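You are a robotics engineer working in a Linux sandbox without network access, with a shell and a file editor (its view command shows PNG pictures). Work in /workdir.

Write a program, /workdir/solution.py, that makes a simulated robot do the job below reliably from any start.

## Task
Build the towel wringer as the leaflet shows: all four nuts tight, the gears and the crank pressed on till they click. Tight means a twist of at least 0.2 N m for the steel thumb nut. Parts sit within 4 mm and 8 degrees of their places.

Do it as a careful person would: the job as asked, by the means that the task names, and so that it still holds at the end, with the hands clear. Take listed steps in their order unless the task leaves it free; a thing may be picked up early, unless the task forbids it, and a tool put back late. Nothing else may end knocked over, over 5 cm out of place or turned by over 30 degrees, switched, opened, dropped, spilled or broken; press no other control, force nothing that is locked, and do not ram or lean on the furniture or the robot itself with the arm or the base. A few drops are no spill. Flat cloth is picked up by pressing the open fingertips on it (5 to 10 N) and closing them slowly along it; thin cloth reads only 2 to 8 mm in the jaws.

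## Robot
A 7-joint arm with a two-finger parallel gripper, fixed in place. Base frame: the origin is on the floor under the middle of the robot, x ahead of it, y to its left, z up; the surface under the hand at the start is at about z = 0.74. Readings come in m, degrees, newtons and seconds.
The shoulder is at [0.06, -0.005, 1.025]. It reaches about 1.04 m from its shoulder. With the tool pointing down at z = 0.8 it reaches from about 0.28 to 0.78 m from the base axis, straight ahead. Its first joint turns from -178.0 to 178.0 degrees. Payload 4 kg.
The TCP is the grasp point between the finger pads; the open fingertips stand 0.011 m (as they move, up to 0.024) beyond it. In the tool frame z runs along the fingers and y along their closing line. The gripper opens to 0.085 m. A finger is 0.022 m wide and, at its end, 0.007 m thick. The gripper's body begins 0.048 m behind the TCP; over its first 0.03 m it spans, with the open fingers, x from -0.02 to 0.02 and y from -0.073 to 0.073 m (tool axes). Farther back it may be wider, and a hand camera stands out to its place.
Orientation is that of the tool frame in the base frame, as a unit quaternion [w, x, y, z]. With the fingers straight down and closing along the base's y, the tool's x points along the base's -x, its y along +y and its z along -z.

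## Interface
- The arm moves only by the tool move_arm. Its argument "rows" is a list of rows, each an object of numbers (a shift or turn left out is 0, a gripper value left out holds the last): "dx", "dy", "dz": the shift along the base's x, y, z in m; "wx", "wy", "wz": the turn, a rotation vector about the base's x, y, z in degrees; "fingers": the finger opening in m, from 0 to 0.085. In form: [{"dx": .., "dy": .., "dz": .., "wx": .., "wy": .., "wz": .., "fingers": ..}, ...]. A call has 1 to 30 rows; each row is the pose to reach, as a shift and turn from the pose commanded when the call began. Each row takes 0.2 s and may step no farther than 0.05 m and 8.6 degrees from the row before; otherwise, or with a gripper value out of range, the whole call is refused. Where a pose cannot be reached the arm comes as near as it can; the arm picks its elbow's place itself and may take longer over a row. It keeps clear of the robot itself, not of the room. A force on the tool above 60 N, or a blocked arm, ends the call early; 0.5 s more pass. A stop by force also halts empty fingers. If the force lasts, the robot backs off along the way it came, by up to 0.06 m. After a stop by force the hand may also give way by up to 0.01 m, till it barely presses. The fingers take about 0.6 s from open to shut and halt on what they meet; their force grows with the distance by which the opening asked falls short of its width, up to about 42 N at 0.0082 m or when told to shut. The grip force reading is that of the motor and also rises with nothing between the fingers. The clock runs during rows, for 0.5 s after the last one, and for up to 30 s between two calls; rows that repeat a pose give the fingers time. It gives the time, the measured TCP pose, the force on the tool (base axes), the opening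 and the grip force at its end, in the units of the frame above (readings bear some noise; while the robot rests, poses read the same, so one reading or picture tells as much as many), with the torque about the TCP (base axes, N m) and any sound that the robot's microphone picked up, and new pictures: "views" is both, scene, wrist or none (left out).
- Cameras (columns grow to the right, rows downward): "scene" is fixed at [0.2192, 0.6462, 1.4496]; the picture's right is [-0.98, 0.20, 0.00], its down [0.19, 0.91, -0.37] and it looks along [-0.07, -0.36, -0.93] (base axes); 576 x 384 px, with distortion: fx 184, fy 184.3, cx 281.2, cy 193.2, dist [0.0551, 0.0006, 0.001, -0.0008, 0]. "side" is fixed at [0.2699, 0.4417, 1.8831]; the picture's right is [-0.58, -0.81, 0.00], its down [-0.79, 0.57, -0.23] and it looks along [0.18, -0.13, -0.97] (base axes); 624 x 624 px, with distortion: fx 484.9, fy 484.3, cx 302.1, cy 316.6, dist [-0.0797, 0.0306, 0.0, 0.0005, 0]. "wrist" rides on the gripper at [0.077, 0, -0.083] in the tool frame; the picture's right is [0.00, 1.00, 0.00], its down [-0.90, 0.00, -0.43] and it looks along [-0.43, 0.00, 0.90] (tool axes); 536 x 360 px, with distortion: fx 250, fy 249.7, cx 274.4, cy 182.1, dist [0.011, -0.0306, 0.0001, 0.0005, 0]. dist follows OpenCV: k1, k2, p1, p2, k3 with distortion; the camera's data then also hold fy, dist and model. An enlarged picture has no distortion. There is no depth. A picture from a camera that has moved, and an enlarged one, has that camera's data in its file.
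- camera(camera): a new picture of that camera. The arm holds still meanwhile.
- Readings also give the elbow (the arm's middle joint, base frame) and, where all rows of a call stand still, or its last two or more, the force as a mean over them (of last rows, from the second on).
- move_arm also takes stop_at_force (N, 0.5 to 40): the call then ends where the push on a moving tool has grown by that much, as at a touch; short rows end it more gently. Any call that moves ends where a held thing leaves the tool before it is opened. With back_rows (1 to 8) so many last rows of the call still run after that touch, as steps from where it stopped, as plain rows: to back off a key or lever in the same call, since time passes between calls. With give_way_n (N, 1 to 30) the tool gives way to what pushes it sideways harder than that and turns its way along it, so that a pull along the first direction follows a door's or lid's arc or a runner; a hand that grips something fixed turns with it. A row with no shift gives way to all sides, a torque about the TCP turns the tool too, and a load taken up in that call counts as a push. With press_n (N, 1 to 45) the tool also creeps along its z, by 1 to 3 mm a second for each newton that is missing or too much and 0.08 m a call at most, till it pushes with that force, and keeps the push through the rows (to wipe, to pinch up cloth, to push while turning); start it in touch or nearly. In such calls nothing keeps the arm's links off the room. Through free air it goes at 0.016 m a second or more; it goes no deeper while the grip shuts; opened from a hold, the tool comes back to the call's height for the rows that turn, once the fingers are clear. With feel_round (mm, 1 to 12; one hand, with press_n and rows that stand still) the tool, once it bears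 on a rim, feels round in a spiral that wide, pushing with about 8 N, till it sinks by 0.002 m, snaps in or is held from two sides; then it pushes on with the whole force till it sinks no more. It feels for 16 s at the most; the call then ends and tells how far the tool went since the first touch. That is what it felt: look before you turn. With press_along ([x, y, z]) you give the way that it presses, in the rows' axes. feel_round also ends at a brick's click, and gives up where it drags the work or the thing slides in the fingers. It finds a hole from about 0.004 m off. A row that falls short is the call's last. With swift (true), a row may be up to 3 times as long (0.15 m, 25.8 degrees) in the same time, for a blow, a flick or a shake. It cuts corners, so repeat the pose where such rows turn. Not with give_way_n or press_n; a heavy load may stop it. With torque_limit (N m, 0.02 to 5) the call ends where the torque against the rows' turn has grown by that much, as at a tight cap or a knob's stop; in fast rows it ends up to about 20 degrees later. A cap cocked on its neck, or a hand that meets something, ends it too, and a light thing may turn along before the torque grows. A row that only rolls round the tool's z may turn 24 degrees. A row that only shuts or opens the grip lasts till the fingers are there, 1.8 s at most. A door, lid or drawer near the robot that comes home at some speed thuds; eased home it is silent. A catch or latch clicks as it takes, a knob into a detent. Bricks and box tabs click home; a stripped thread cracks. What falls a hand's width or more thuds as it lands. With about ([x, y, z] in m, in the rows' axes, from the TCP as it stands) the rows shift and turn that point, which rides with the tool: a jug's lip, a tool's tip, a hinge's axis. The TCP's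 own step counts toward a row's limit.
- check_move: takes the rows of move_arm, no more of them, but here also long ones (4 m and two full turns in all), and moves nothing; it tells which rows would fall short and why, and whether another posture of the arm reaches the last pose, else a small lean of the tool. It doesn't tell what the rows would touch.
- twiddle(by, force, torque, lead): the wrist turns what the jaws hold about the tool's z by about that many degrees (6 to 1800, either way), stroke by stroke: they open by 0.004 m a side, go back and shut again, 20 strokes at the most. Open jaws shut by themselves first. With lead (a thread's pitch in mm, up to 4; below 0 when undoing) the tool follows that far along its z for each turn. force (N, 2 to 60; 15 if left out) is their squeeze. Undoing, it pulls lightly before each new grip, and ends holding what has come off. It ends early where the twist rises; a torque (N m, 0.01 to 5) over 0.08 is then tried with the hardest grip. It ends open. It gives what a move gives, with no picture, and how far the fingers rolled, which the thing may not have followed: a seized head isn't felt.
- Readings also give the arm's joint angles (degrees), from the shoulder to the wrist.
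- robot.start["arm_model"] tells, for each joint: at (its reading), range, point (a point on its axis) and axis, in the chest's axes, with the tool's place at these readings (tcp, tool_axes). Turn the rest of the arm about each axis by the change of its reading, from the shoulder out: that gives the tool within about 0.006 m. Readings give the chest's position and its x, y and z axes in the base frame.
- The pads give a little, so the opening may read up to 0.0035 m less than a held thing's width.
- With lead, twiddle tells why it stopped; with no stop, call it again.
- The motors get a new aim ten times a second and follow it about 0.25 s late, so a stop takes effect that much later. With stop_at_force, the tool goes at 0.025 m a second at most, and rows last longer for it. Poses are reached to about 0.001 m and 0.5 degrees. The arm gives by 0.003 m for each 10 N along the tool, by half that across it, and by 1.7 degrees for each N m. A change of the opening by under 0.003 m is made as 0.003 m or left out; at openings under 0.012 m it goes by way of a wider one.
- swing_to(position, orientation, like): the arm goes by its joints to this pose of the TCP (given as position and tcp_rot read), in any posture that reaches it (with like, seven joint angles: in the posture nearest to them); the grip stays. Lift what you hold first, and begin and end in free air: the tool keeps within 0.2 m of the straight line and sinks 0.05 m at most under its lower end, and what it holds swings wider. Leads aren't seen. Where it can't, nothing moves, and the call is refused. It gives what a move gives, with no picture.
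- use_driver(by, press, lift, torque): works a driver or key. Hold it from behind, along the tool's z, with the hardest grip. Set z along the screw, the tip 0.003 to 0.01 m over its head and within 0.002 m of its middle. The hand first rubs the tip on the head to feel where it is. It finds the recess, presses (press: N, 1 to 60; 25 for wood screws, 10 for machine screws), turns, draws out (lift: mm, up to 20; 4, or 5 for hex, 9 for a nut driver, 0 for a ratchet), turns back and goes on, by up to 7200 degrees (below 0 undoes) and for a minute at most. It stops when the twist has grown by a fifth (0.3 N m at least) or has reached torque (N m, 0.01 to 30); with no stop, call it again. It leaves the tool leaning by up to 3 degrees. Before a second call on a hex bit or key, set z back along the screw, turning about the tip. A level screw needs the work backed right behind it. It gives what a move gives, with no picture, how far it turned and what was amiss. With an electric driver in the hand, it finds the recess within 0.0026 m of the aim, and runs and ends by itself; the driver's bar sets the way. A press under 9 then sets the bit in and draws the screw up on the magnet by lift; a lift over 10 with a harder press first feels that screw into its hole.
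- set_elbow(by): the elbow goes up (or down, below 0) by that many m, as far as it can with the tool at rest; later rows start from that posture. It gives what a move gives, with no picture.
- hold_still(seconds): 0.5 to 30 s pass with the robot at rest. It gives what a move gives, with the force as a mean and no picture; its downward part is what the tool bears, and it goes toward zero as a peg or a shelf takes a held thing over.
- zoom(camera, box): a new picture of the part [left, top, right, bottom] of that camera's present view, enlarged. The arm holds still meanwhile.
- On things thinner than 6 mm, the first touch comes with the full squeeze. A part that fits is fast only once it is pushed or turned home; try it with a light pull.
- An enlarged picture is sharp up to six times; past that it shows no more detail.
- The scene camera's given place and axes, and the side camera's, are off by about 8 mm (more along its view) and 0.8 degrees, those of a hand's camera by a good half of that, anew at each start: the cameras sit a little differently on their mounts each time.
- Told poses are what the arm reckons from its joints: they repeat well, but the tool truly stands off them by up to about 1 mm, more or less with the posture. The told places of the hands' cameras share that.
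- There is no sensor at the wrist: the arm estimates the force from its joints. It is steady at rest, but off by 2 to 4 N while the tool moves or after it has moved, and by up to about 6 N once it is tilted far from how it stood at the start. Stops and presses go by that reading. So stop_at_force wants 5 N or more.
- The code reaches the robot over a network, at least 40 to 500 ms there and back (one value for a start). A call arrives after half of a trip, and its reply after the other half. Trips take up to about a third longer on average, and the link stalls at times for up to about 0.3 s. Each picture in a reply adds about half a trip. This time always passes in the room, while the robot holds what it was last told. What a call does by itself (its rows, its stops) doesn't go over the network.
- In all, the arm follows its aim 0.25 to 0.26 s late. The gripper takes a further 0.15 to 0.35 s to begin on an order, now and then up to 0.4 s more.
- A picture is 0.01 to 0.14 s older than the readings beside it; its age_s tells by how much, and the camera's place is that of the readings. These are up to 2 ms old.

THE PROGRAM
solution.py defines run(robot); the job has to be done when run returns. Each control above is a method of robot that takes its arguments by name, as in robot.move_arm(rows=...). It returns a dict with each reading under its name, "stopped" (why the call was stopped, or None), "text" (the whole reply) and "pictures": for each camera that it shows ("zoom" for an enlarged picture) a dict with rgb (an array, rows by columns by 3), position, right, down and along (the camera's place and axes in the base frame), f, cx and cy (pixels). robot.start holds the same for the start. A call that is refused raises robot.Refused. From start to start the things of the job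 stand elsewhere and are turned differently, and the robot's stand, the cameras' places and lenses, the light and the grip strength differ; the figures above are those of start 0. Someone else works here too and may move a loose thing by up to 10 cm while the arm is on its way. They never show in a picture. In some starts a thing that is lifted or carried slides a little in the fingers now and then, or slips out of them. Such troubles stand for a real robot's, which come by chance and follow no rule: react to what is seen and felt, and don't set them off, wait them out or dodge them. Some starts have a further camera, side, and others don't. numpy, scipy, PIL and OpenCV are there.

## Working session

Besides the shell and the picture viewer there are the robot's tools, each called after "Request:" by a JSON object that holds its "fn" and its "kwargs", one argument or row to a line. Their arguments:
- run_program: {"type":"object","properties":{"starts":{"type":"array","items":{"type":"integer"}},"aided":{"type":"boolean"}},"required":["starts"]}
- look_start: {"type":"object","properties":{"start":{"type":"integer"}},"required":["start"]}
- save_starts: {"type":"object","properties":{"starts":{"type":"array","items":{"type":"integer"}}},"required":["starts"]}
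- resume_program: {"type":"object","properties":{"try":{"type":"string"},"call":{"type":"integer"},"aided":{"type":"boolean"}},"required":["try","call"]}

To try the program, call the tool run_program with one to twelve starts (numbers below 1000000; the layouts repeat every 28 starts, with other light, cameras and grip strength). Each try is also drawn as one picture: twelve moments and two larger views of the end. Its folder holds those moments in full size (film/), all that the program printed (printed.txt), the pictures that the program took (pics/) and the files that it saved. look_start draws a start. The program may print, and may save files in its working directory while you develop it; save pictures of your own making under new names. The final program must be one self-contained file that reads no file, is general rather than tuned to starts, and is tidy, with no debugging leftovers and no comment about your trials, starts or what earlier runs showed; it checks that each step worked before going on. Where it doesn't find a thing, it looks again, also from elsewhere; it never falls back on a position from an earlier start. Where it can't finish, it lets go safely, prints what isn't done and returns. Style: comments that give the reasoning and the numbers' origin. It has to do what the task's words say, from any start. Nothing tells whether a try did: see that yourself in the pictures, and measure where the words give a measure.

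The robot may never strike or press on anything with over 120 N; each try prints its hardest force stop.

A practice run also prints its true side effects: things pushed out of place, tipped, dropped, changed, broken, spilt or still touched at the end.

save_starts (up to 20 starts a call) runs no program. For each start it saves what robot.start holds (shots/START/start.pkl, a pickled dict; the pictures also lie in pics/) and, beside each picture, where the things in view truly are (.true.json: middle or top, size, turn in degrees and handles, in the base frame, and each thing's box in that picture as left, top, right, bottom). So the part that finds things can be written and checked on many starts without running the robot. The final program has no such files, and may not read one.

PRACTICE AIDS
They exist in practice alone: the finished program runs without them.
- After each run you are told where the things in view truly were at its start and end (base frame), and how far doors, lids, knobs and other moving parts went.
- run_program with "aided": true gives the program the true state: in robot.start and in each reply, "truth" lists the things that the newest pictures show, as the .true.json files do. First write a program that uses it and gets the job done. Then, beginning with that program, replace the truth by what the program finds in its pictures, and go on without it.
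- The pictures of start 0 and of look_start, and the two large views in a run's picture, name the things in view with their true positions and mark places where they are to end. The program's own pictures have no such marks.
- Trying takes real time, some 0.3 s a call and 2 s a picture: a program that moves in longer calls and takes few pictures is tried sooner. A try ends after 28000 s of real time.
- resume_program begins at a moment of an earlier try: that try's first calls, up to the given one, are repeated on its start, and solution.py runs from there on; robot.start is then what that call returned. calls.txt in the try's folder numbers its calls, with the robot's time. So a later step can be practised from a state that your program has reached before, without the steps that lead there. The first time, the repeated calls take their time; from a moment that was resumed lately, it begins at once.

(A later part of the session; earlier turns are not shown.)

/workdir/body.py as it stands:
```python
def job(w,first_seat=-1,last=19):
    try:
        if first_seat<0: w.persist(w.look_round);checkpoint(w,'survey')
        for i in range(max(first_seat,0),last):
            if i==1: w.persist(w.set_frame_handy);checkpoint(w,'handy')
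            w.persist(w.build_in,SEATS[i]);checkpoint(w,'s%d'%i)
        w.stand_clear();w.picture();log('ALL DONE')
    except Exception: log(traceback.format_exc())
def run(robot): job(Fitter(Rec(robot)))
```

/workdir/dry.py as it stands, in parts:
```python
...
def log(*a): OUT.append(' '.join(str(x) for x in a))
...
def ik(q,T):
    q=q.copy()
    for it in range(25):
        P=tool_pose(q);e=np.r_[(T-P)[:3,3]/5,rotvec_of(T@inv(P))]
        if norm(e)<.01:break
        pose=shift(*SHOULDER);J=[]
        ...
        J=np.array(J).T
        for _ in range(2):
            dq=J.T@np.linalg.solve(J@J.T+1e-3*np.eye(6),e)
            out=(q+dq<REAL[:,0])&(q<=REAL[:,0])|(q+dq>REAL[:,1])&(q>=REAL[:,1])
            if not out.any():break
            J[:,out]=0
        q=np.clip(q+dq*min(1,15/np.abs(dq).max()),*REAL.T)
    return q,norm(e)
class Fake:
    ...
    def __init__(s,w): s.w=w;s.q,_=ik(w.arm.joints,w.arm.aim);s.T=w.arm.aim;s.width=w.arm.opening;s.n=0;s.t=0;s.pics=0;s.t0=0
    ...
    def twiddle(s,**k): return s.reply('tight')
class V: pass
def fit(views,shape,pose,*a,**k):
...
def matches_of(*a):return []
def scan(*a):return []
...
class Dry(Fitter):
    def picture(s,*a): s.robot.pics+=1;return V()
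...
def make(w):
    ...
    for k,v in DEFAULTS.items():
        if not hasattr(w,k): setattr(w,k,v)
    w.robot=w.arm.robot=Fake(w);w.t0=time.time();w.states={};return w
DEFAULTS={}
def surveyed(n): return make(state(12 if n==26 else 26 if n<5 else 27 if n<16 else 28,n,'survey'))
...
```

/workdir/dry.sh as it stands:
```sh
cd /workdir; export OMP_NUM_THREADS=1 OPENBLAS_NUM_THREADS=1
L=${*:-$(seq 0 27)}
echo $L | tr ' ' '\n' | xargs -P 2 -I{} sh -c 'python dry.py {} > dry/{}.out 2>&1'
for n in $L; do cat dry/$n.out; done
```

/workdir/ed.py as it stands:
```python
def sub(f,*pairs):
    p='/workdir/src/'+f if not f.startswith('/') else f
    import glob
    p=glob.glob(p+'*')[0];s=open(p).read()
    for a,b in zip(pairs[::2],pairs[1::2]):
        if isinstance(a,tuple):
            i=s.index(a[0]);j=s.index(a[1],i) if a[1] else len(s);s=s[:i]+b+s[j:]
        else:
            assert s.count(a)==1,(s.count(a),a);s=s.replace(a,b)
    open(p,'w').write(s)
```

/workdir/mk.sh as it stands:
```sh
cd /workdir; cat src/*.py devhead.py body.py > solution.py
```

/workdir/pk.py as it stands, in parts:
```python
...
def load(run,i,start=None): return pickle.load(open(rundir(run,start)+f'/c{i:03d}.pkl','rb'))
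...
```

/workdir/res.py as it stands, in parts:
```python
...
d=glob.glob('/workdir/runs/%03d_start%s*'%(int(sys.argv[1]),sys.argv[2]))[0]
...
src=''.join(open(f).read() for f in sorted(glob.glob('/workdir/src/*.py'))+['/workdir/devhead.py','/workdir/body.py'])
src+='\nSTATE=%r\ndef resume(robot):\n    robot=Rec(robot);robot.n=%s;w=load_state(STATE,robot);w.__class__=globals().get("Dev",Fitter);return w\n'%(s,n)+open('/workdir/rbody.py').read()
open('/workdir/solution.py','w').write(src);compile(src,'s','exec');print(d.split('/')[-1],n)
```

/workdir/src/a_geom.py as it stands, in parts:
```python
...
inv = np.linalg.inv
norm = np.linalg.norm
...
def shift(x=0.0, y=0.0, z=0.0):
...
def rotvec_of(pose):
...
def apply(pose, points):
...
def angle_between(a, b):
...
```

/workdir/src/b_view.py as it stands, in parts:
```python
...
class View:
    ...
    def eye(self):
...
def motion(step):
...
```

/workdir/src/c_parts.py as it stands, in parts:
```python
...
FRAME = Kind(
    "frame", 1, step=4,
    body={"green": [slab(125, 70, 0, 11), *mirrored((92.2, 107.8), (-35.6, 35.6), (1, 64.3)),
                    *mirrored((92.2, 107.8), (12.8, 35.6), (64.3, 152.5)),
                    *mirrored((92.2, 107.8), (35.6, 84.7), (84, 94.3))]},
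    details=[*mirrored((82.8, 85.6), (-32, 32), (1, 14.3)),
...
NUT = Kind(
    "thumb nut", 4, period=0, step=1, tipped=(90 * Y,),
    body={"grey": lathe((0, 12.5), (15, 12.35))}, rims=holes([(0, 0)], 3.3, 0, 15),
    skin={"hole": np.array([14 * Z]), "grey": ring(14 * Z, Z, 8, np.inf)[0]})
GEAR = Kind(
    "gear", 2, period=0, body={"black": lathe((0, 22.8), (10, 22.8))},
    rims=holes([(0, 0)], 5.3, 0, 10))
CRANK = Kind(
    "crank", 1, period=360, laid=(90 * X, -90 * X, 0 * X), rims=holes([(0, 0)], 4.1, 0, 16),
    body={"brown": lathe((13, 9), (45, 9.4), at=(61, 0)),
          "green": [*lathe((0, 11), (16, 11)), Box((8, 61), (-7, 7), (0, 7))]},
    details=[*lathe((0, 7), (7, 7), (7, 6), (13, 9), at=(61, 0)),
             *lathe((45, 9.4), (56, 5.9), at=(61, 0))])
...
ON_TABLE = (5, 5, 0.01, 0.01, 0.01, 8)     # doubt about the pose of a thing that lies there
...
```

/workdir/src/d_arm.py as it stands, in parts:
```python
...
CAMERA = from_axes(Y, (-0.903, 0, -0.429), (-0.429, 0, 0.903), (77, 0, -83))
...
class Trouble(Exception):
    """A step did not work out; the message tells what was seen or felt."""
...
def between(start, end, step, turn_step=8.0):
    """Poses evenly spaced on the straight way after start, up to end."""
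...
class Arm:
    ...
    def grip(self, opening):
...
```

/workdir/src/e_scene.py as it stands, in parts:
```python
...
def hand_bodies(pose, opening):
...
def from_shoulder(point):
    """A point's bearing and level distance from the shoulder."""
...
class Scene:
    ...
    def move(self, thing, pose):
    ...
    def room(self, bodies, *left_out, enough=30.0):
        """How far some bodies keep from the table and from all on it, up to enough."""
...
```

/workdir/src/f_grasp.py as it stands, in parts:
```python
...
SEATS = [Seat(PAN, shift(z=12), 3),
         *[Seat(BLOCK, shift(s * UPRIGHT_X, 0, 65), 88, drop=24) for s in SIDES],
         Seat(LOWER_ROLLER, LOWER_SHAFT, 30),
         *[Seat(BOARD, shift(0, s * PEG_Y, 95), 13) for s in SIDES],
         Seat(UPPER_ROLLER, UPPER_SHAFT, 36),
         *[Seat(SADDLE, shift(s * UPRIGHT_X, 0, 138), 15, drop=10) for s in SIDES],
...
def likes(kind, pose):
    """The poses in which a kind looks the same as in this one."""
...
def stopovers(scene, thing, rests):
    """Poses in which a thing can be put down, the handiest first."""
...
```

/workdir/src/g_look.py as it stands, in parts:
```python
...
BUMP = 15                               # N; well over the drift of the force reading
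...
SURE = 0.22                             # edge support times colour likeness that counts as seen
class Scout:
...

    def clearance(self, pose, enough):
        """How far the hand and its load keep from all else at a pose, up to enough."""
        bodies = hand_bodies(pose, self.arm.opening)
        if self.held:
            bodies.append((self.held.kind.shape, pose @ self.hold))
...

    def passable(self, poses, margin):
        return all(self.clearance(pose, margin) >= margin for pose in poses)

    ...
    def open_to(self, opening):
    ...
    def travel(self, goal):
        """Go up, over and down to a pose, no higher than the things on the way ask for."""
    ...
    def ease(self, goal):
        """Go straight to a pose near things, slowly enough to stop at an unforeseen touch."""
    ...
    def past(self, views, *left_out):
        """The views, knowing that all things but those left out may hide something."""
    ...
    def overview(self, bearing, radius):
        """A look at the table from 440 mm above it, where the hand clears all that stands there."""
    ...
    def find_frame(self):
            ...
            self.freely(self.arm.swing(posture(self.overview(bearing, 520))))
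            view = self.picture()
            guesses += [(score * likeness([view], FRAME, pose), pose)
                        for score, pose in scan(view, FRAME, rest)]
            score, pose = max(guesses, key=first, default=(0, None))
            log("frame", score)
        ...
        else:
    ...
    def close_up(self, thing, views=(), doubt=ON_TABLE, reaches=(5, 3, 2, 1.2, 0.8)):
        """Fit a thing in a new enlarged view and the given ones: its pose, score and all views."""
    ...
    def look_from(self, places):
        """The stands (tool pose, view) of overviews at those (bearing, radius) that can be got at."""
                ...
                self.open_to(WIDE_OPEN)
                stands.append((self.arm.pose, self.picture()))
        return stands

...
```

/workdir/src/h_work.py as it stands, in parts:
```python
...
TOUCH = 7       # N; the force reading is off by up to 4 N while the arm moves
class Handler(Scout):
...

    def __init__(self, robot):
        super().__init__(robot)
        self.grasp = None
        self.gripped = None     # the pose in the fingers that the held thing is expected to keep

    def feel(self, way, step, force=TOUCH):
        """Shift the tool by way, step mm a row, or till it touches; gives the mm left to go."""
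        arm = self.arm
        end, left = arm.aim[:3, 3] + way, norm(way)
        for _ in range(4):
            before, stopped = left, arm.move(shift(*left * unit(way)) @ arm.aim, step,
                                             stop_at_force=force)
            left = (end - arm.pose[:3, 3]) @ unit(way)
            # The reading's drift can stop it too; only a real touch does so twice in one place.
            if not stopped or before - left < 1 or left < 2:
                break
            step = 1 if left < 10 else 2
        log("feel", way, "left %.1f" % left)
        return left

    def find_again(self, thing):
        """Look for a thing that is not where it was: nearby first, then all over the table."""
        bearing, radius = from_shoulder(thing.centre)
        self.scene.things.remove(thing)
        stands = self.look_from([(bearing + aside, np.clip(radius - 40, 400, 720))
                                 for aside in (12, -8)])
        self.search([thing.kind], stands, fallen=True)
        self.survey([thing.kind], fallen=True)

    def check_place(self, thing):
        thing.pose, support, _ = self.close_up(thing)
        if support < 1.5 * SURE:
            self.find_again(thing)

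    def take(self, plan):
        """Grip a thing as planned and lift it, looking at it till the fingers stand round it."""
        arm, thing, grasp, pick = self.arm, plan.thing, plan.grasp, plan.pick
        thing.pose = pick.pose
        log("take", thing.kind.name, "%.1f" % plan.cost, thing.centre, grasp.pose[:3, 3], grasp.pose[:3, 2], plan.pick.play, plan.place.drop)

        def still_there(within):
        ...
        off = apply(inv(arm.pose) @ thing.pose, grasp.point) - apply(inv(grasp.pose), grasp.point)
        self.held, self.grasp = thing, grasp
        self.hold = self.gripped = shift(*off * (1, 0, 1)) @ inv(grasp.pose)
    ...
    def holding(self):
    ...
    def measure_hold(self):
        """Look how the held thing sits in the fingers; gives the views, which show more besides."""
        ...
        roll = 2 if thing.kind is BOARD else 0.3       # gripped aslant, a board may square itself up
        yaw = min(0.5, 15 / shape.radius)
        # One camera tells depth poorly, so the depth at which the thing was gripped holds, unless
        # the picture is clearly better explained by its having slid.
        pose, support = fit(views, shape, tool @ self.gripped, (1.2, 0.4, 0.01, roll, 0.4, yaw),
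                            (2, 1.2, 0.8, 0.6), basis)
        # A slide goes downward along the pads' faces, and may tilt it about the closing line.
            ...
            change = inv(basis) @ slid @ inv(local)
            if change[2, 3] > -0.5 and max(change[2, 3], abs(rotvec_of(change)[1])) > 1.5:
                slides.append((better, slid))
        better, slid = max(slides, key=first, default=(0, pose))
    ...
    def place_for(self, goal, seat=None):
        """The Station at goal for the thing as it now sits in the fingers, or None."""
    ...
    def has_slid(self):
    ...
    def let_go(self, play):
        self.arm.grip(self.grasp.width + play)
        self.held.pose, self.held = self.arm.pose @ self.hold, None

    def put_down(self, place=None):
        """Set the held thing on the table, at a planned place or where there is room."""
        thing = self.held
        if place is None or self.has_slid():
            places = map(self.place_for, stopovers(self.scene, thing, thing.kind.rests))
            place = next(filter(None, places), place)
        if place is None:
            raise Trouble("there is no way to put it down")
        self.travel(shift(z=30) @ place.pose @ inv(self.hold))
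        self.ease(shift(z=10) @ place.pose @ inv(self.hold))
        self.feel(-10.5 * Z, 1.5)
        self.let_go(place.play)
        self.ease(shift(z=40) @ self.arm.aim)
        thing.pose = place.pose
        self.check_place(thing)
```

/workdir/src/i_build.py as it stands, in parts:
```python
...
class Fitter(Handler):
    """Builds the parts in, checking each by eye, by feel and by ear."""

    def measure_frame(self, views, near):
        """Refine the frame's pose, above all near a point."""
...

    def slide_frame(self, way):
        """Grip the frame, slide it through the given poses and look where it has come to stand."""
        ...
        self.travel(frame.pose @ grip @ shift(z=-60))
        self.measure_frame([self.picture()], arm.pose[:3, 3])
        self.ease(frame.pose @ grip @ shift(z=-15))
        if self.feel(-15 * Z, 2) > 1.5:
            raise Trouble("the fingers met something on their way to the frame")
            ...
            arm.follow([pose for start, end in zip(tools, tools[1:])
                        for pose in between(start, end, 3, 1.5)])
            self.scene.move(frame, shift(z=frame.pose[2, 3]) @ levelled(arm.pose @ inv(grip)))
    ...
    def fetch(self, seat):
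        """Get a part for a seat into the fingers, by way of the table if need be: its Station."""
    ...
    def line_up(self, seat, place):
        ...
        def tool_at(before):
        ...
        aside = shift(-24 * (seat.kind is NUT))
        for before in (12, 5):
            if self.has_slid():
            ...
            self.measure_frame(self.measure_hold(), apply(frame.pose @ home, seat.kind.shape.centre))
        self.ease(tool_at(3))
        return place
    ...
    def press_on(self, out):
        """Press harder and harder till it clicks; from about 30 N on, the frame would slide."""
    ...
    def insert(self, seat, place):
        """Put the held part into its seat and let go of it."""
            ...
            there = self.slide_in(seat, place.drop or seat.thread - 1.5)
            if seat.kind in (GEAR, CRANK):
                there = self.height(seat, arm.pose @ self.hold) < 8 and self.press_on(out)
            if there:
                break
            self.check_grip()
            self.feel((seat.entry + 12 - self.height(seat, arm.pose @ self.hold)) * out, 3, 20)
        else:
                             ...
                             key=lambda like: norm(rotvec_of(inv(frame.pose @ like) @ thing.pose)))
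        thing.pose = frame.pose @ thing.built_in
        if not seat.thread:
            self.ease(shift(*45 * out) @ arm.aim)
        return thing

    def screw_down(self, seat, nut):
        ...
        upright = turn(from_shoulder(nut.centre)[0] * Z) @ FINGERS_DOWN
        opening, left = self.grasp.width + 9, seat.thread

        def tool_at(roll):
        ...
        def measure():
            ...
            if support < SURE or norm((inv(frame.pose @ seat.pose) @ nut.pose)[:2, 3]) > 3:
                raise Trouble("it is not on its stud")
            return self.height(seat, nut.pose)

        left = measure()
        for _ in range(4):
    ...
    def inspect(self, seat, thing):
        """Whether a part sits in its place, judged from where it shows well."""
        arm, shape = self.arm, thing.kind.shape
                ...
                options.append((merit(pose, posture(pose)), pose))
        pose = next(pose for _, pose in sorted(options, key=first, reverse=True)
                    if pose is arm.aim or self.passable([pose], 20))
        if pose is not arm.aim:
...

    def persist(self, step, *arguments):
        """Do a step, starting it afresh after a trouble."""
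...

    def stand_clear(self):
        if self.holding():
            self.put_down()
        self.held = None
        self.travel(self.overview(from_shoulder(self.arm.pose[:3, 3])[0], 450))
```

```bash
cd /workdir && python - <<'E'
from ed import sub
sub('h_','''        yaw = min(0.5, 15 / shape.radius)
''','''        loose = min(1, 35 / shape.radius)       # the jaws square up long things well
''','''(1.2, 0.4, 0.01, roll, 0.4, yaw),
                            (2, 1.2, 0.8, 0.6), basis)''','''
                            (1.2 * loose, 0.4, 0.01, roll, 0.4, 0.5 * loose), (2, 1.2, 0.8, 0.6), basis)''',
'''            if change[2, 3] > -0.5 and max(change[2, 3], abs(rotvec_of(change)[1])) > 1.5:
''','''            swung = np.radians(abs(rotvec_of(change)[1])) * shape.radius
            if change[2, 3] > -0.5 and max(change[2, 3], swung) > 2:
''',
'''        self.grasp = None
''','''        self.grasp = self.pick = None       # how and where the held thing was taken
''',
'self.held, self.grasp = thing, grasp','self.held, self.grasp, self.pick = thing, grasp, pick',
'''        self.arm.grip(self.grasp.width + play)
''','''        self.arm.grip(max(self.grasp.width, self.arm.opening) + play)
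''',
('    def put_down(',None),'''    def put_down(self, place=None):
        """Set the held thing down: at a planned place, else where it lay or where there is room."""
        thing, corners = self.held, self.held.kind.shape.corners
        if place is None or self.has_slid():
            goals = itertools.chain([(place or self.pick).pose],
                                    stopovers(self.scene, thing, thing.kind.rests))
            place = next(filter(None, map(self.place_for, goals)), None)
        # If the hand can't level it, it goes back the way it came, and its old place levels it.
        place = place._replace(tool=inv(self.hold)) if place else self.pick
        tool = place.pose @ place.tool
        sag = max(0, apply(place.pose, corners)[:, 2].min() - apply(tool @ self.hold, corners)[:, 2].min())
        self.travel(shift(z=30 + sag) @ tool)
        self.ease(shift(z=10 + sag) @ tool)
        self.feel(-(10.5 + sag) * Z, 1.5, TOUCH if sag < 1 else BUMP)
        self.let_go(place.play)
        self.ease(shift(z=40) @ self.arm.aim)
        thing.pose = place.pose
        self.check_place(thing)
''')
sub('g_',('        bodies = hand_bodies(pose, self.arm.opening)\n','    def passable'),'''        return self.scene.room(hand_bodies(pose, self.arm.opening) + self.load(pose), self.held,
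                               enough=enough)

''','''    def clearance(''','''    def load(self, pose):
        return [(self.held.kind.shape, pose @ self.hold)] if self.held else []

    def clearance(''',
'''                stands.append((self.arm.pose, self.picture()))
''','''                view = self.picture()
                view.hand += self.load(self.arm.pose)
                stands.append((self.arm.pose, view))
''')
sub('i_',('    def measure_frame','    def slide_frame'),'''    def __init__(self, robot):
        super().__init__(robot)
        self.filled = {}        # the part that has been put into each seat

    def measure_frame(self, views, near):
        """Refine the frame's pose, above all near a point; tells whether it seems to be there."""
        frame = self.scene.frame
        pose, support = fit(self.past(views, frame), FRAME.shape, frame.pose,
                            (1.2, 1.2, 0.01, 0.001, 0.001, 0.15), (3, 2, 1.2, 0.7), shift(*near))
        shown = sum(len(match.points) for match in matches_of(views, FRAME.shape, pose, 1))
        log("frame", *[x for d in [shift(*-near) @ pose @ inv(frame.pose) @ shift(*near)] for x in (d[:2, 3], rotvec_of(d)[2:])], "%.2f" % support, shown)
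        # The arm's own error is about 1 mm; more than that is believed of a clear view only.
        if support > 2.5 * SURE or support > 2 * SURE and norm(apply(pose @ inv(frame.pose), near) - near) < 1:
            self.scene.move(frame, pose)
        return shown < 30 or support > 1.5 * SURE

    def find_frame_again(self):
        scene, frame, before = self.scene, self.scene.frame, self.scene.frame.pose
        bearing, radius = from_shoulder(frame.centre)
        views = [view for _, view in self.look_from([(bearing + aside, radius) for aside in (14, -14)])]

        def fitted(guess):
            scene.move(frame, guess)
            return fit(self.past(views, frame, self.held), FRAME.shape, guess, ON_TABLE, (6, 4, 2, 1.5))

        guesses = [pose for view in views for _, pose in scan(view, FRAME, shift(z=scene.table))]
        best = max((fitted(max(likes(FRAME, guess), key=lambda like: like[:, 0] @ before[:, 0]))
                    for guess in [before] + guesses), key=itemgetter(1))
        # Its many parallel edges can hold a fit a few mm beside the truth, so each fit is tried
        # again from round about.
        for step in 2 * [*np.eye(6)[[0, 1, 5]], *-np.eye(6)[[0, 1, 5]]]:
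            if best[1] < 2.5 * SURE:
                best = max(best, fitted(best[0] @ motion(step * (8, 8, 0, 0, 0, 4))), key=itemgetter(1))
        pose, support = best
        log("frame again", (pose - before)[:3, 3], rotvec_of(pose @ inv(before)), support)
        scene.move(frame, pose if support > 1.6 * SURE else before)
        if support <= 1.6 * SURE:
            raise Trouble("the frame is not to be seen")

''',
'''        self.measure_frame([self.picture()], arm.pose[:3, 3])
        self.ease(frame.pose @ grip @ shift(z=-15))
''','''        for _ in range(2):
            if not self.measure_frame([self.picture()], arm.pose[:3, 3]):
                return self.find_frame_again()
            self.ease(frame.pose @ grip @ shift(z=-15))
''','between(start, end, 3, 1.5)])','between(start, end, 8, 2)])     # briskly: it creeps in the grip',
('        for before in (12, 5):','        self.ease(tool_at(3))'),'''        looks, sought = [12, 5], False
        while looks:
            if self.has_slid():
                place = self.place_for(frame.pose @ seat.pose, seat)
                if not place:
                    raise Trouble("it has slid too far in the fingers")
                home = inv(frame.pose) @ place.pose
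            if norm((tool_at(12) - self.arm.aim)[:3, 3]) > 30:
                self.travel(tool_at(30))
            self.ease(tool_at(looks.pop(0)) @ aside)
            near = apply(frame.pose @ home, seat.kind.shape.centre)
            if not self.measure_frame(self.measure_hold(), near) and not sought:
                self.find_frame_again()
                looks, sought = [12, 5], True
''',
'''            if seat.kind in (GEAR, CRANK):
                there = self.height(seat, arm.pose @ self.hold) < 8 and self.press_on(out)
            if there:
                break
''','''            height = self.height(seat, arm.pose @ self.hold)
            if seat.kind in (GEAR, CRANK):
                there = height < 8 and self.press_on(out)
            elif height < seat.entry - 20:
                there = True        # so deep in its guides, it settles best once it is let go
            if there:
                break
''',
'''            self.feel((seat.entry + 12 - self.height(seat, arm.pose @ self.hold)) * out, 3, 20)''','''            self.feel((seat.entry + 12 - height) * out, 3, 20)''',
'''        thing.pose = frame.pose @ thing.built_in
        if not seat.thread:
            self.ease(shift(*45 * out) @ arm.aim)
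        return thing
''','''        thing.pose, self.filled[seat] = frame.pose @ thing.built_in, thing
        if not seat.thread:
            self.ease(shift(*45 * out) @ arm.aim)

    def unseat(self, seat, pose=None):
        """Count a seat's part as loose again: at a pose, or wherever it is found."""
        thing = self.filled.pop(seat)
        thing.built_in = None
        if pose is None:
            self.find_again(thing)
        else:
            thing.pose = pose
        raise Trouble("it is not in its place")
''',
'''                raise Trouble("it is not on its stud")
            return self.height(seat, nut.pose)

''','''                self.unseat(seat)
            return self.height(seat, nut.pose)

        if norm((tool_at(0) - arm.aim)[:3, 3]) > 15:
            self.open_to(opening)
            self.travel(tool_at(0))
''',
'self.grasp.width + 9, seat.thread','GRASPS[NUT][0].width + 9, seat.thread',
'''        """Whether a part sits in its place, judged from where it shows well."""''','''        """Make sure that a part sits in its place, from up to three sides where it shows well."""''',
('        pose = next(pose for _, pose in sorted(options, key=first, reverse=True)\n','    def persist'),'''        views, home = [], thing.pose
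        for _, stand in sorted(options, key=first, reverse=True):
            sight = thing.centre - apply(stand, CAMERA[:3, 3])
            if len(views) == 3 or any(angle_between(sight, thing.centre - view.eye) < 25 for view in views):
                continue
            if stand is not arm.aim:
                if not self.passable([stand], 20):
                    continue
                self.travel(stand)
            pose, support, (view,) = self.close_up(thing, (), (1, 1, 2, 1, 1, 1), (3, 2, 1.2, 0.8))
            # The task allows 4 mm and 8 degrees.
            if (support > 1.3 * SURE and norm((pose - home)[:3, 3]) < 3.8
                    and norm(rotvec_of(pose @ inv(home))) < 6):
                return
            views.append(view)
        # It may have stuck somewhere on its way in.
        out = self.scene.frame.pose[:3, :3] @ seat.out
        pose, support = max((fit(views, shape, shift(*height * out) @ home, (2, 2, 3, 4, 4, 4), (4, 3, 2, 1.2))
                             for height in range(0, seat.entry + 4, 3)), key=itemgetter(1))
        log("NOT SEATED", (pose - home)[:3, 3], rotvec_of(pose @ inv(home)), support)
        self.unseat(seat, pose if support > 2 * SURE else None)

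    def build_in(self, seat):
        if seat not in self.filled:
            self.insert(seat, self.fetch(seat))
        (self.screw_down if seat.thread else self.inspect)(seat, self.filled[seat])

    def recover(self):
        """After a trouble: have the fingers empty, and know where the part is that they held."""
        thing = self.held
        if thing:
            self.arm.grip(0)
            if self.holding():
                return self.put_down()
            self.let_go(8)
            self.find_again(thing)

''',
('    def stand_clear',None),'''    def stand_clear(self):
        self.travel(self.overview(from_shoulder(self.arm.pose[:3, 3])[0], 450))


def run(robot):
    fitter = Fitter(robot)
    steps = [(f"fitting the {seat.kind.name}", fitter.build_in, seat) for seat in SEATS]
    # The pan goes in before the frame is slid, since it lies where the frame may have to go.
    steps[:1] = [("finding the kit", fitter.look_round), steps[0],
                 ("setting the frame within reach", fitter.set_frame_handy)]
    try:
        while steps:
            fitter.persist(*steps[0][1:])
            steps.pop(0)
        print("The wringer is built.")
    except Trouble as trouble:
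        print(f"Gave up on {steps[0][0]}: {trouble}.")
        print("Not done: " + ", ".join(step[0] for step in steps) + ".")
    try:
        fitter.persist(fitter.stand_clear)
    except Trouble as trouble:
        print(f"The hand could not be brought clear: {trouble}.")
''')
s=open('dry.py').read().replace("DEFAULTS={}","DEFAULTS={'filled':None}").replace("w.t0=time.time();w.states={}","w.t0=time.time();w.states={};w.filled=w.filled or {}");open('dry.py','w').write(s)
s=open('res.py').read().replace('Fitter);return w','Fitter);w.filled=getattr(w,"filled",{});return w');open('res.py','w').write(s)
E
grep -c "def run" src/*.py body.py; sh dry.sh 26 6; grep "#880" runs/030_start6/log.txt
```

```text
src/a_geom.py:0
src/b_view.py:0
src/c_parts.py:0
src/d_arm.py:0
src/e_scene.py:0
src/f_grasp.py:0
src/g_look.py:0
src/h_work.py:0
src/i_build.py:1
body.py:1
#### start 26 calls 9 pics 4 cpu 1 stopovers 0 vias 0 False
line 347, in build_in
    self.insert(seat, self.fetch(seat))
                      ~~~~~~~~~~^^^^^^
  File "/workdir/src/i_build.py", line 146, in fetch
    self.take(plan)
    ~~~~~~~~~^^^^^^
  File "/workdir/dry.py", line 64, in take
    def take(s,plan): s.want=plan.grasp.width;return super().take(plan)
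                                                     ~~~~~~~~~~~~^^^^^^
  File "/workdir/src/h_work.py", line 81, in take
    self.measure_hold()
    ~~~~~~~~~~~~~~~~~^^
  File "/workdir/src/h_work.py", line 113, in measure_hold
    (0.3, 0.4, 3 if far else 0.01, roll, 4, yaw), (4, 2.5, 1.5, 0.8), basis)
                                            ^^^
NameError: name 'yaw' is not defined

#### start 6 calls 8 pics 4 cpu 0 stopovers 0 vias 0 False
line 347, in build_in
    self.insert(seat, self.fetch(seat))
                      ~~~~~~~~~~^^^^^^
  File "/workdir/src/i_build.py", line 146, in fetch
    self.take(plan)
    ~~~~~~~~~^^^^^^
  File "/workdir/dry.py", line 64, in take
    def take(s,plan): s.want=plan.grasp.width;return super().take(plan)
                                                     ~~~~~~~~~~~~^^^^^^
  File "/workdir/src/h_work.py", line 81, in take
    self.measure_hold()
    ~~~~~~~~~~~~~~~~~^^
  File "/workdir/src/h_work.py", line 113, in measure_hold
    (0.3, 0.4, 3 if far else 0.01, roll, 4, yaw), (4, 2.5, 1.5, 0.8), basis)
                                            ^^^
NameError: name 'yaw' is not defined

  #880 move_arm {'rows': 3, 'press_n': 8, 'feel_round': 3, 'press_along': [-0.07, 1.0, 0.0]} t 2147.9 [357.5 225.4 822.9] F [4.3, -2.8, 1.7] w 22.1 36.2 q [-16, 63, -4, 126, -75, 68, 9] stopped in row 3: it sank and bears again, or is held from two sides; the commanded pose is now the measured one {'mean force': [3.58, -7.47, 2.33], 'the tool went since the first touch': [-0.003, 0.016, -0.0001], 'heard': 'snap', 'stopped in row 3': 'it sank and bears again, or is held from two sides; the commanded pose is now the measured one'}
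```

```bash
cd /workdir && sed -i 's/roll, 4, yaw), (4, 2.5/roll, 4, 0.3), (4, 2.5/' src/h_work.py && sh dry.sh 26 6 && sh mk.sh && cat > ev.sh <<'E'
# usage: ev.sh run : events per start
for d in /workdir/runs/$(printf %03d $1)_start*; do echo "#### $(basename $d) $(grep -c SLID $d/log.txt) slid"; awk '/^== checkpoint/{last=$3} /^take /{n=$2" "$3} /TROUBLE|NOT SEATED|SLID|FELT|ALL DONE|Error|^slide|frame again|crack|thud|left the tool|missing \[.+\]|REFUSED/{l=$0; gsub(/ +/," ",l); if(l~/left the tool/) l=$1" "$2" LEFT THE TOOL"; if(l~/REFUSED/) l=$1" "$2" REFUSED"; if($0~/thud/) l=l" THUD"; if($0~/crack/) l=$1" CRACK"; print "  "NR" >"last" ("n") "substr(l,1,120)}' $d/log.txt; done
E
```

```text
#### start 26 calls 550 pics 153 cpu 40 stopovers 2 vias 0 True
#### start 6 calls 69 pics 24 cpu 36 stopovers 0 vias 0 False
  after s0 slide [ -28.52 -164.14   -0.  ] [ 0. -0. 50.] ['spring', 'thumb nut', 'thumb nut']
 365, in persist
    return step(*arguments)
  File "/workdir/src/i_build.py", line 89, in set_frame_handy
    self.slide_frame(way)
    ~~~~~~~~~~~~~~~~^^^^^
  File "/workdir/src/i_build.py", line 75, in slide_frame
    self.find_frame_again()
    ~~~~~~~~~~~~~~~~~~~~~^^
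  File "/workdir/src/i_build.py", line 34, in find_frame_again
    views = [view for _, view in self.look_from([(bearing + aside, radius) for aside in (14, -14)])]
                                 ~~~~~~~~~~~~~~^^^^^^^^^^^^^^^^^^^^^^^^^^^^^^^^^^^^^^^^^^^^^^^^^^^^
  File "/workdir/src/g_look.py", line 239, in look_from
    view.hand += self.load(self.arm.pose)
    ^^^^^^^^^
AttributeError: 'V' object has no attribute 'hand'
```

```bash
cd /workdir && sed -i 's/^class V: pass/class V:\n    def __init__(s): s.hand=[];s.eye=np.zeros(3)/' dry.py && sh dry.sh 7 6 && sh mk.sh
```

```text
#### start 7 calls 543 pics 153 cpu 45 stopovers 1 vias 0 True
  after s0 slide [-22.08   4.61  -0.  ] [-0.  0.  5.] []
#### start 6 calls 616 pics 171 cpu 67 stopovers 2 vias 0 True
  after s0 slide [ -28.52 -164.14   -0.  ] [ 0. -0. 50.] ['spring', 'thumb nut', 'thumb nut']
```

Request:
{"fn": "run_program", "kwargs": {
  "starts": [3,25,30,43,45,33],
  "aided": true
}}

```text
start 3: the program ran to its end; ended at 2493 s after 916 calls; force stops 0; side effects: none; picture: runs/031_start3/film.png
truly, at the start (base frame, m): wringer frame middle [0.662, -0.239, 0.841], turned 148.0 degrees; drip pan middle [0.444, -0.145, 0.751], turned 63.0 degrees; bearing block middle [0.657, -0.472, 0.753], turned 62.0 degrees; pressure saddle middle [0.478, -0.356, 0.752], turned 35.0 degrees; coil spring middle [0.268, -0.53, 0.753], turned 114.0 degrees; bearing block middle [0.417, -0.392, 0.753], turned 55.0 degrees; pressure saddle middle [0.356, -0.268, 0.752], turned -144.0 degrees; coil spring middle [0.614, -0.435, 0.753], turned 0.0 degrees; lower roller middle [0.698, 0.117, 0.768], turned 135.0 degrees; upper roller middle [0.761, 0.067, 0.768], turned 135.0 degrees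; feed board middle [0.89, -0.04, 0.762], turned -111.0 degrees; feed board middle [0.961, -0.066, 0.762], turned -111.0 degrees; bridge middle [0.47, -0.535, 0.762], turned -116.0 degrees; steel thumb nut middle [0.305, -0.468, 0.747], turned 179.0 degrees; steel thumb nut middle [0.455, -0.264, 0.747], turned 103.0 degrees; steel thumb nut middle [0.318, -0.689, 0.747], turned 121.0 degrees
truly, at the end (base frame, m): wringer frame middle [0.589, -0.152, 0.841], turned 128.0 degrees; drip pan middle [0.59, -0.151, 0.763], turned 128.0 degrees; bearing block middle [0.652, -0.231, 0.818], turned 128.0 degrees; pressure saddle middle [0.651, -0.231, 0.89], turned 128.0 degrees; coil spring middle [0.529, -0.074, 0.905], turned -161.0 degrees; bearing block middle [0.528, -0.074, 0.818], turned 128.0 degrees; pressure saddle middle [0.528, -0.074, 0.89], turned -52.0 degrees; coil spring middle [0.651, -0.231, 0.905], turned 95.0 degrees; lower roller middle [0.581, -0.141, 0.823], turned 38.0 degrees; upper roller middle [0.586, -0.149, 0.866], turned 38.0 degrees; feed board middle [0.538, -0.193, 0.839], turned -52.0 degrees; feed board middle [0.641, -0.111, 0.839], turned 128.0 degrees; bridge middle [0.589, -0.151, 0.924], turned 128.0 degrees; steel thumb nut middle [0.506, -0.091, 0.935], turned -146.0 degrees; steel thumb nut middle [0.55, -0.056, 0.935], turned 84.0 degrees; steel thumb nut middle [0.673, -0.213, 0.935], turned 104.0 degrees

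start 25: the program ran to its end; ended at 1999 s after 797 calls; force stops 0; side effects: none; picture: runs/031_start25/film.png
truly, at the start (base frame, m): wringer frame middle [0.573, 0.187, 0.841], turned -91.0 degrees; drip pan middle [0.4, 0.236, 0.751], turned -108.0 degrees; bearing block middle [0.477, -0.14, 0.753], turned -39.0 degrees; pressure saddle middle [0.431, 0.051, 0.752], turned -115.0 degrees; coil spring middle [0.739, -0.053, 0.753], turned -159.0 degrees; bearing block middle [0.73, 0.205, 0.753], turned 110.0 degrees; pressure saddle middle [0.396, -0.109, 0.752], turned 29.0 degrees; coil spring middle [0.514, 0.019, 0.753], turned -81.0 degrees; lower roller middle [0.369, 0.507, 0.768], turned -174.0 degrees; upper roller middle [0.448, 0.524, 0.768], turned -174.0 degrees; feed board middle [0.639, 0.511, 0.762], turned -57.0 degrees; feed board middle [0.703, 0.553, 0.762], turned -57.0 degrees; bridge middle [0.636, -0.077, 0.762], turned -92.0 degrees; steel thumb nut middle [0.712, 0.05, 0.747], turned 84.0 degrees; steel thumb nut middle [0.672, -0.291, 0.747], turned 163.0 degrees; steel thumb nut middle [0.736, -0.105, 0.747], turned -4.0 degrees
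truly, at the end (base frame, m): wringer frame middle [0.573, 0.187, 0.841], turned -91.0 degrees; drip pan middle [0.572, 0.187, 0.763], turned -91.0 degrees; bearing block middle [0.57, 0.088, 0.818], turned -91.0 degrees; pressure saddle middle [0.576, 0.288, 0.89], turned -91.0 degrees; coil spring middle [0.571, 0.089, 0.905], turned 171.0 degrees; bearing block middle [0.575, 0.288, 0.818], turned 89.0 degrees; pressure saddle middle [0.571, 0.088, 0.89], turned 89.0 degrees; coil spring middle [0.576, 0.288, 0.905], turned 10.0 degrees; lower roller middle [0.572, 0.174, 0.823], turned 179.0 degrees; upper roller middle [0.574, 0.183, 0.866], turned 179.0 degrees; feed board middle [0.639, 0.186, 0.839], turned -91.0 degrees; feed board middle [0.507, 0.189, 0.839], turned 89.0 degrees; bridge middle [0.572, 0.187, 0.924], turned -91.0 degrees; steel thumb nut middle [0.598, 0.087, 0.935], turned 75.0 degrees; steel thumb nut middle [0.543, 0.088, 0.935], turned -170.0 degrees; steel thumb nut middle [0.603, 0.287, 0.935], turned -50.0 degrees

start 30: the program ran to its end; ended at 924 s after 431 calls; force stops 0; side effects: none; picture: runs/031_start30/film.png
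truly, at the start (base frame, m): wringer frame middle [0.301, 0.555, 0.841], turned -45.0 degrees; drip pan middle [0.199, 0.414, 0.751], turned 160.0 degrees; bearing block middle [0.718, 0.194, 0.753], turned -61.0 degrees; pressure saddle middle [0.559, 0.214, 0.752], turned -8.0 degrees; coil spring middle [0.5, 0.386, 0.753], turned -23.0 degrees; bearing block middle [0.399, 0.415, 0.753], turned -123.0 degrees; pressure saddle middle [0.78, 0.331, 0.752], turned 167.0 degrees; coil spring middle [0.307, 0.256, 0.753], turned -116.0 degrees; lower roller middle [-0.004, 0.651, 0.768], turned -146.0 degrees; upper roller middle [0.058, 0.702, 0.768], turned -147.0 degrees; feed board middle [0.138, 0.823, 0.762], turned -63.0 degrees; feed board middle [0.206, 0.857, 0.762], turned -63.0 degrees; bridge middle [0.6, 0.456, 0.762], turned -53.0 degrees; steel thumb nut middle [0.426, 0.63, 0.747], turned 48.0 degrees; steel thumb nut middle [0.469, 0.428, 0.747], turned -69.0 degrees; steel thumb nut middle [0.6, 0.274, 0.747], turned -35.0 degrees
truly, at the end (base frame, m): wringer frame middle [0.291, 0.551, 0.841], turned -40.0 degrees; drip pan middle [0.29, 0.551, 0.763], turned 140.0 degrees; bearing block middle [0.368, 0.486, 0.818], turned -40.0 degrees; pressure saddle middle [0.367, 0.487, 0.89], turned -40.0 degrees; coil spring middle [0.367, 0.487, 0.905], turned 46.0 degrees; bearing block middle [0.215, 0.616, 0.818], turned -40.0 degrees; pressure saddle middle [0.215, 0.616, 0.89], turned 140.0 degrees; coil spring middle [0.215, 0.616, 0.905], turned 132.0 degrees; lower roller middle [0.303, 0.542, 0.823], turned -130.0 degrees; upper roller middle [0.294, 0.548, 0.866], turned 49.0 degrees; feed board middle [0.334, 0.603, 0.839], turned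 -40.0 degrees; feed board middle [0.248, 0.502, 0.839], turned -40.0 degrees; bridge middle [0.6, 0.456, 0.762], turned -53.0 degrees; steel thumb nut middle [0.426, 0.63, 0.747], turned 48.0 degrees; steel thumb nut middle [0.469, 0.428, 0.747], turned -69.0 degrees; steel thumb nut middle [0.6, 0.274, 0.747], turned -35.0 degrees

start 43: the program ran to its end; ended at 334 s after 127 calls; force stops 0; side effects: none; picture: runs/031_start43/film.png
truly, at the start (base frame, m): wringer frame middle [0.346, 0.431, 0.841], turned -45.0 degrees; drip pan middle [0.258, 0.261, 0.751], turned -42.0 degrees; bearing block middle [0.344, 0.609, 0.753], turned -32.0 degrees; pressure saddle middle [0.478, 0.54, 0.752], turned 58.0 degrees; coil spring middle [0.443, 0.056, 0.753], turned 141.0 degrees; bearing block middle [0.715, 0.254, 0.753], turned 129.0 degrees; pressure saddle middle [0.26, 0.351, 0.752], turned -8.0 degrees; coil spring middle [0.542, 0.491, 0.753], turned 62.0 degrees; lower roller middle [0.055, 0.545, 0.768], turned -139.0 degrees; upper roller middle [0.111, 0.603, 0.768], turned -140.0 degrees; feed board middle [0.226, 0.766, 0.762], turned -63.0 degrees; feed board middle [0.294, 0.8, 0.762], turned -63.0 degrees; bridge middle [0.573, 0.266, 0.762], turned -49.0 degrees; steel thumb nut middle [0.569, 0.1, 0.747], turned 33.0 degrees; steel thumb nut middle [0.476, 0.127, 0.747], turned 64.0 degrees; steel thumb nut middle [0.406, 0.24, 0.747], turned -125.0 degrees
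truly, at the end (base frame, m): wringer frame middle [0.346, 0.431, 0.841], turned -45.0 degrees; drip pan middle [0.258, 0.261, 0.751], turned -42.0 degrees; bearing block middle [0.344, 0.609, 0.753], turned -32.0 degrees; pressure saddle middle [0.478, 0.54, 0.752], turned 58.0 degrees; coil spring middle [0.443, 0.056, 0.753], turned 141.0 degrees; bearing block middle [0.715, 0.254, 0.753], turned 129.0 degrees; pressure saddle middle [0.26, 0.351, 0.752], turned -8.0 degrees; coil spring middle [0.542, 0.491, 0.753], turned 62.0 degrees; lower roller middle [0.055, 0.545, 0.768], turned -139.0 degrees; upper roller middle [0.111, 0.603, 0.768], turned -140.0 degrees; feed board middle [0.226, 0.766, 0.762], turned -63.0 degrees; feed board middle [0.294, 0.8, 0.762], turned -63.0 degrees; bridge middle [0.573, 0.266, 0.762], turned -49.0 degrees; steel thumb nut middle [0.569, 0.1, 0.747], turned 33.0 degrees; steel thumb nut middle [0.476, 0.127, 0.747], turned 64.0 degrees; steel thumb nut middle [0.406, 0.24, 0.747], turned -125.0 degrees

start 45: the program ran to its end; ended at 1928 s after 816 calls; force stops 0; side effects: none; picture: runs/031_start45/film.png
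truly, at the start (base frame, m): wringer frame middle [0.525, 0.079, 0.841], turned -95.0 degrees; drip pan middle [0.349, 0.085, 0.751], turned -78.0 degrees; bearing block middle [0.32, -0.231, 0.753], turned 39.0 degrees; pressure saddle middle [0.662, 0.046, 0.752], turned -91.0 degrees; coil spring middle [0.384, -0.049, 0.753], turned 128.0 degrees; bearing block middle [0.409, -0.16, 0.753], turned 96.0 degrees; pressure saddle middle [0.518, -0.107, 0.752], turned 75.0 degrees; coil spring middle [0.709, -0.182, 0.753], turned -152.0 degrees; lower roller middle [0.376, 0.401, 0.768], turned -171.0 degrees; upper roller middle [0.454, 0.422, 0.768], turned -172.0 degrees; feed board middle [0.59, 0.342, 0.762], turned -84.0 degrees; feed board middle [0.665, 0.349, 0.762], turned -84.0 degrees; bridge middle [0.615, -0.25, 0.762], turned -90.0 degrees; steel thumb nut middle [0.668, -0.09, 0.747], turned 127.0 degrees; steel thumb nut middle [0.325, -0.326, 0.747], turned -164.0 degrees; steel thumb nut middle [0.376, -0.358, 0.747], turned -41.0 degrees
truly, at the end (base frame, m): wringer frame middle [0.525, 0.08, 0.841], turned -95.0 degrees; drip pan middle [0.526, 0.08, 0.763], turned 85.0 degrees; bearing block middle [0.533, 0.18, 0.818], turned 85.0 degrees; pressure saddle middle [0.516, -0.02, 0.89], turned -95.0 degrees; bearing block middle [0.516, -0.02, 0.818], turned 85.0 degrees; pressure saddle middle [0.533, 0.179, 0.89], turned 85.0 degrees; coil spring middle [0.515, -0.02, 0.905], turned -107.0 degrees; lower roller middle [0.523, 0.066, 0.823], turned 175.0 degrees; upper roller middle [0.525, 0.075, 0.866], turned 175.0 degrees; feed board middle [0.59, 0.074, 0.839], turned -95.0 degrees; feed board middle [0.459, 0.086, 0.839],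 turned 85.0 degrees; bridge middle [0.525, 0.079, 0.924], turned 85.0 degrees; steel thumb nut middle [0.544, -0.022, 0.935], turned 135.0 degrees; steel thumb nut middle [0.505, 0.182, 0.935], turned 35.0 degrees; steel thumb nut middle [0.488, -0.018, 0.935], turned 40.0 degrees; steel thumb nut middle [0.561, 0.177, 0.935], turned -107.0 degrees

start 33: the program ran to its end; ended at 1348 s after 662 calls; force stops 0; side effects: none; picture: runs/031_start33/film.png
truly, at the start (base frame, m): wringer frame middle [0.397, 0.479, 0.841], turned -75.0 degrees; drip pan middle [0.247, 0.3, 0.751], turned -57.0 degrees; bearing block middle [0.546, 0.233, 0.753], turned -80.0 degrees; pressure saddle middle [0.396, 0.157, 0.752], turned -152.0 degrees; coil spring middle [0.746, 0.093, 0.753], turned -20.0 degrees; bearing block middle [0.749, 0.158, 0.753], turned 163.0 degrees; pressure saddle middle [0.469, 0.167, 0.752], turned -3.0 degrees; coil spring middle [0.572, 0.197, 0.753], turned -41.0 degrees; lower roller middle [0.034, 0.523, 0.768], turned -136.0 degrees; upper roller middle [0.085, 0.585, 0.768], turned -136.0 degrees; feed board middle [0.191, 0.718, 0.762], turned -57.0 degrees; feed board middle [0.255, 0.76, 0.762], turned -57.0 degrees; bridge middle [0.643, 0.313, 0.762], turned -42.0 degrees; steel thumb nut middle [0.439, 0.22, 0.747], turned -121.0 degrees; steel thumb nut middle [0.6, 0.406, 0.747], turned 174.0 degrees; steel thumb nut middle [0.486, 0.293, 0.747], turned -150.0 degrees
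truly, at the end (base frame, m): wringer frame middle [0.375, 0.478, 0.841], turned -65.0 degrees; drip pan middle [0.374, 0.479, 0.763], turned 115.0 degrees; bearing block middle [0.333, 0.569, 0.818], turned -65.0 degrees; pressure saddle middle [0.396, 0.157, 0.752], turned -152.0 degrees; coil spring middle [0.746, 0.093, 0.753], turned -20.0 degrees; bearing block middle [0.418, 0.388, 0.818], turned 115.0 degrees; pressure saddle middle [0.418, 0.388, 0.89], turned -65.0 degrees; coil spring middle [0.572, 0.197, 0.753], turned -41.0 degrees; lower roller middle [0.382, 0.465, 0.823], turned -155.0 degrees; upper roller middle [0.377, 0.473, 0.866], turned 25.0 degrees; feed board middle [0.435, 0.507, 0.839], turned -65.0 degrees; feed board middle [0.315, 0.45, 0.839], turned -65.0 degrees; bridge middle [0.643, 0.313, 0.762], turned -42.0 degrees; steel thumb nut middle [0.439, 0.22, 0.747], turned -121.0 degrees; steel thumb nut middle [0.6, 0.406, 0.747], turned 174.0 degrees; steel thumb nut middle [0.486, 0.293, 0.747], turned -150.0 degrees
```

```bash
cd /workdir; sh ev.sh 31
```

```text
#### 031_start25 0 slid
  180 >survey (drip pan) FELT to -0.4
  437 >s4 (feed board) frame again [-0.28 0.37 0. ] [ 0. 0. -0.09] 0.583321322952502
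  725 >s10 (bridge 0.6) FELT to 10.6
  730 >s10 (bridge 0.6) FELT to -1.2
  764 >s11 (thumb nut) frame again [-0.28 3.6 -0. ] [-0. 0. -0.08] 0.5755955778876554
  1103 >s15 (gear 1.9) FELT to 0.0
  1135 >s16 (gear 2.5) #723 swing_to REFUSED
  1152 >s16 (gear 2.5) FELT to -0.0
  1187 >s17 (crank 5.4) #754 swing_to REFUSED
  1220 >s17 (crank 1.8) #776 swing_to REFUSED
  1253 >s18 (crank 1.8) ALL DONE
#### 031_start3 0 slid
  180 >survey (drip pan) FELT to -2.1
  187 >s0 (drip pan) slide [-72.48 96.46 0.05] [ -0. 0.01 -20. ] []
  202 >s0 (drip pan) #119 move_arm LEFT THE TOOL
  209 >s0 (drip pan) frame again [ 34.02 -21.37 0. ] [-0. 0. 0.37] 0.5914854054426232
  210 >s0 (drip pan) slide [-55.99 85.65 0. ] [ -0. -0. -20.] []
  221 >s0 (drip pan) #133 move_arm LEFT THE TOOL
  228 >s0 (drip pan) frame again [ 32.53 -19.46 0. ] [0. 0. 0.09] 0.585876873854167
  229 >s0 (drip pan) slide [-21.79 64.98 0. ] [ -0. 0. -20.] []
  240 >s0 (drip pan) #147 move_arm LEFT THE TOOL
  247 >s0 (drip pan) frame again [ 31. -21.29 0. ] [0. 0. 0.5] 0.5872885532690194
  248 >s0 (drip pan) slide [-4.6 54.68 0. ] [ -0. 0. -20.] []
  267 >s0 (drip pan) frame again [ 6.9 -6.41 0. ] [ 0. 0. -0.09] 0.6123995657036326
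  528 >s4 (feed board) #324 swing_to REFUSED
  580 >s5 (upper roller) #357 swing_to REFUSED
  632 >s6 (pressure saddle) TROUBLE it was no longer where it had been seen
  1224 >s15 (gear 2.2) #792 swing_to REFUSED
  1244 >s15 (gear 2.2) FELT to 1.6
  1294 >s16 (gear 2.3) FELT to 0.0
  1391 >s17 (crank 2.1) #894 swing_to REFUSED
  1425 >s18 (crank 2.1) ALL DONE
#### 031_start30 1 slid
  221 >s0 (drip pan) slide [-7.79 -8.24 0. ] [ 0. -0. 5.] []
  244 >s0 (drip pan) frame again [-1.46 -1.73 0. ] [ 0. 0. -1.38] 0.5200449078959518
  331 >s1 (bearing block) FELT to 8.2
  529 >s5 (upper roller) FELT to 14.4
  630 >s7 (pressure saddle) FELT to -8.4
  711 >s9 (spring 1.0) hold [ 0.3 -0.1 0.1] [ 0. 0.2 -0. ] 0.53 [-0.1 0. 2. ] [ -0. -11. -0.] 0.61 SLID
  737 >s9 (spring 1.0) FELT to 2.6
  742 >s9 (spring 1.0) FELT to -5.5
  751 >s10 (bridge 1.1) TROUBLE there is no free way
  753 >s10 (bridge 1.1) TROUBLE there is no free way
  755 >s10 (bridge 1.1) TROUBLE there is no free way
  757 >s10 (bridge 1.1) TROUBLE there is no free way
  759 >s10 (bridge 1.1) TROUBLE there is no free way
  761 >s10 (bridge 1.1) TROUBLE there is no free way
#### 031_start33 1 slid
  221 > () missing ['pressure saddle']
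  241 >survey (drip pan) hold [ 0.2 -0.2 -0.1] [0.2 0.1 0.1] 0.37 [ 0.5 -0.7 2.3] [0.5 0.5 0.2] 0.45 SLID
  268 >s0 (drip pan) slide [-21.35 -7.58 0.01] [ 0. -0. 10.] []
  291 >s0 (drip pan) frame again [-0.6 -0.96 0. ] [0. 0. 0.06] 0.5762716441859889
  719 >s7 (pressure saddle) TROUBLE it is nowhere to be seen
  820 >s7 (pressure saddle) TROUBLE it is nowhere to be seen
  918 >s7 (pressure saddle) TROUBLE it is nowhere to be seen
  1016 >s7 (pressure saddle) TROUBLE it was no longer where it had been seen
  1151 >s7 (pressure saddle) TROUBLE it was no longer where it had been seen
  1152 >s7 (pressure saddle) TROUBLE the hand can't get a fitting grip on it
#### 031_start43 0 slid
  248 > () missing ['crank', 'gear', 'spring', 'pressure saddle', 'thumb nut']
  250 >survey () TROUBLE the hand can't get a fitting grip on it
  251 >survey () TROUBLE the hand can't get a fitting grip on it
  252 >survey () TROUBLE the hand can't get a fitting grip on it
  253 >survey () TROUBLE the hand can't get a fitting grip on it
  254 >survey () TROUBLE the hand can't get a fitting grip on it
  255 >survey () TROUBLE the hand can't get a fitting grip on it
#### 031_start45 2 slid
  167 >survey (drip pan) #96 swing_to REFUSED
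  632 >s9 (spring 0.9) hold [ 0.1 -0.1 0. ] [-0. -0.3 0. ] 0.49 [-0.1 -0.1 1.6] [ 0.1 -11.2 0. ] 0.65 SLID
  651 >s9 (spring 0.9) FELT to -2.3
  891 >s13 (thumb nut) #555 swing_to LEFT THE TOOL THUD
  892 >s13 (thumb nut) TROUBLE a LEFT THE TOOL
  1009 >s14 (thumb nut) hold [-0.2 0.2 0. ] [ 0.1 -0.2 0. ] 0.35 [-0.7 -0.2 5.1] [ -0. -28.1 -0. ] 0.52 SLID
  1029 >s14 (thumb nut) FELT to 5.1
  1122 >s15 (gear 2.4) FELT to 0.7
  1206 >s17 (crank 7.0) #773 swing_to REFUSED
  1240 >s17 (crank 1.8) #796 swing_to REFUSED
  1272 >s18 (crank 1.8) ALL DONE
```

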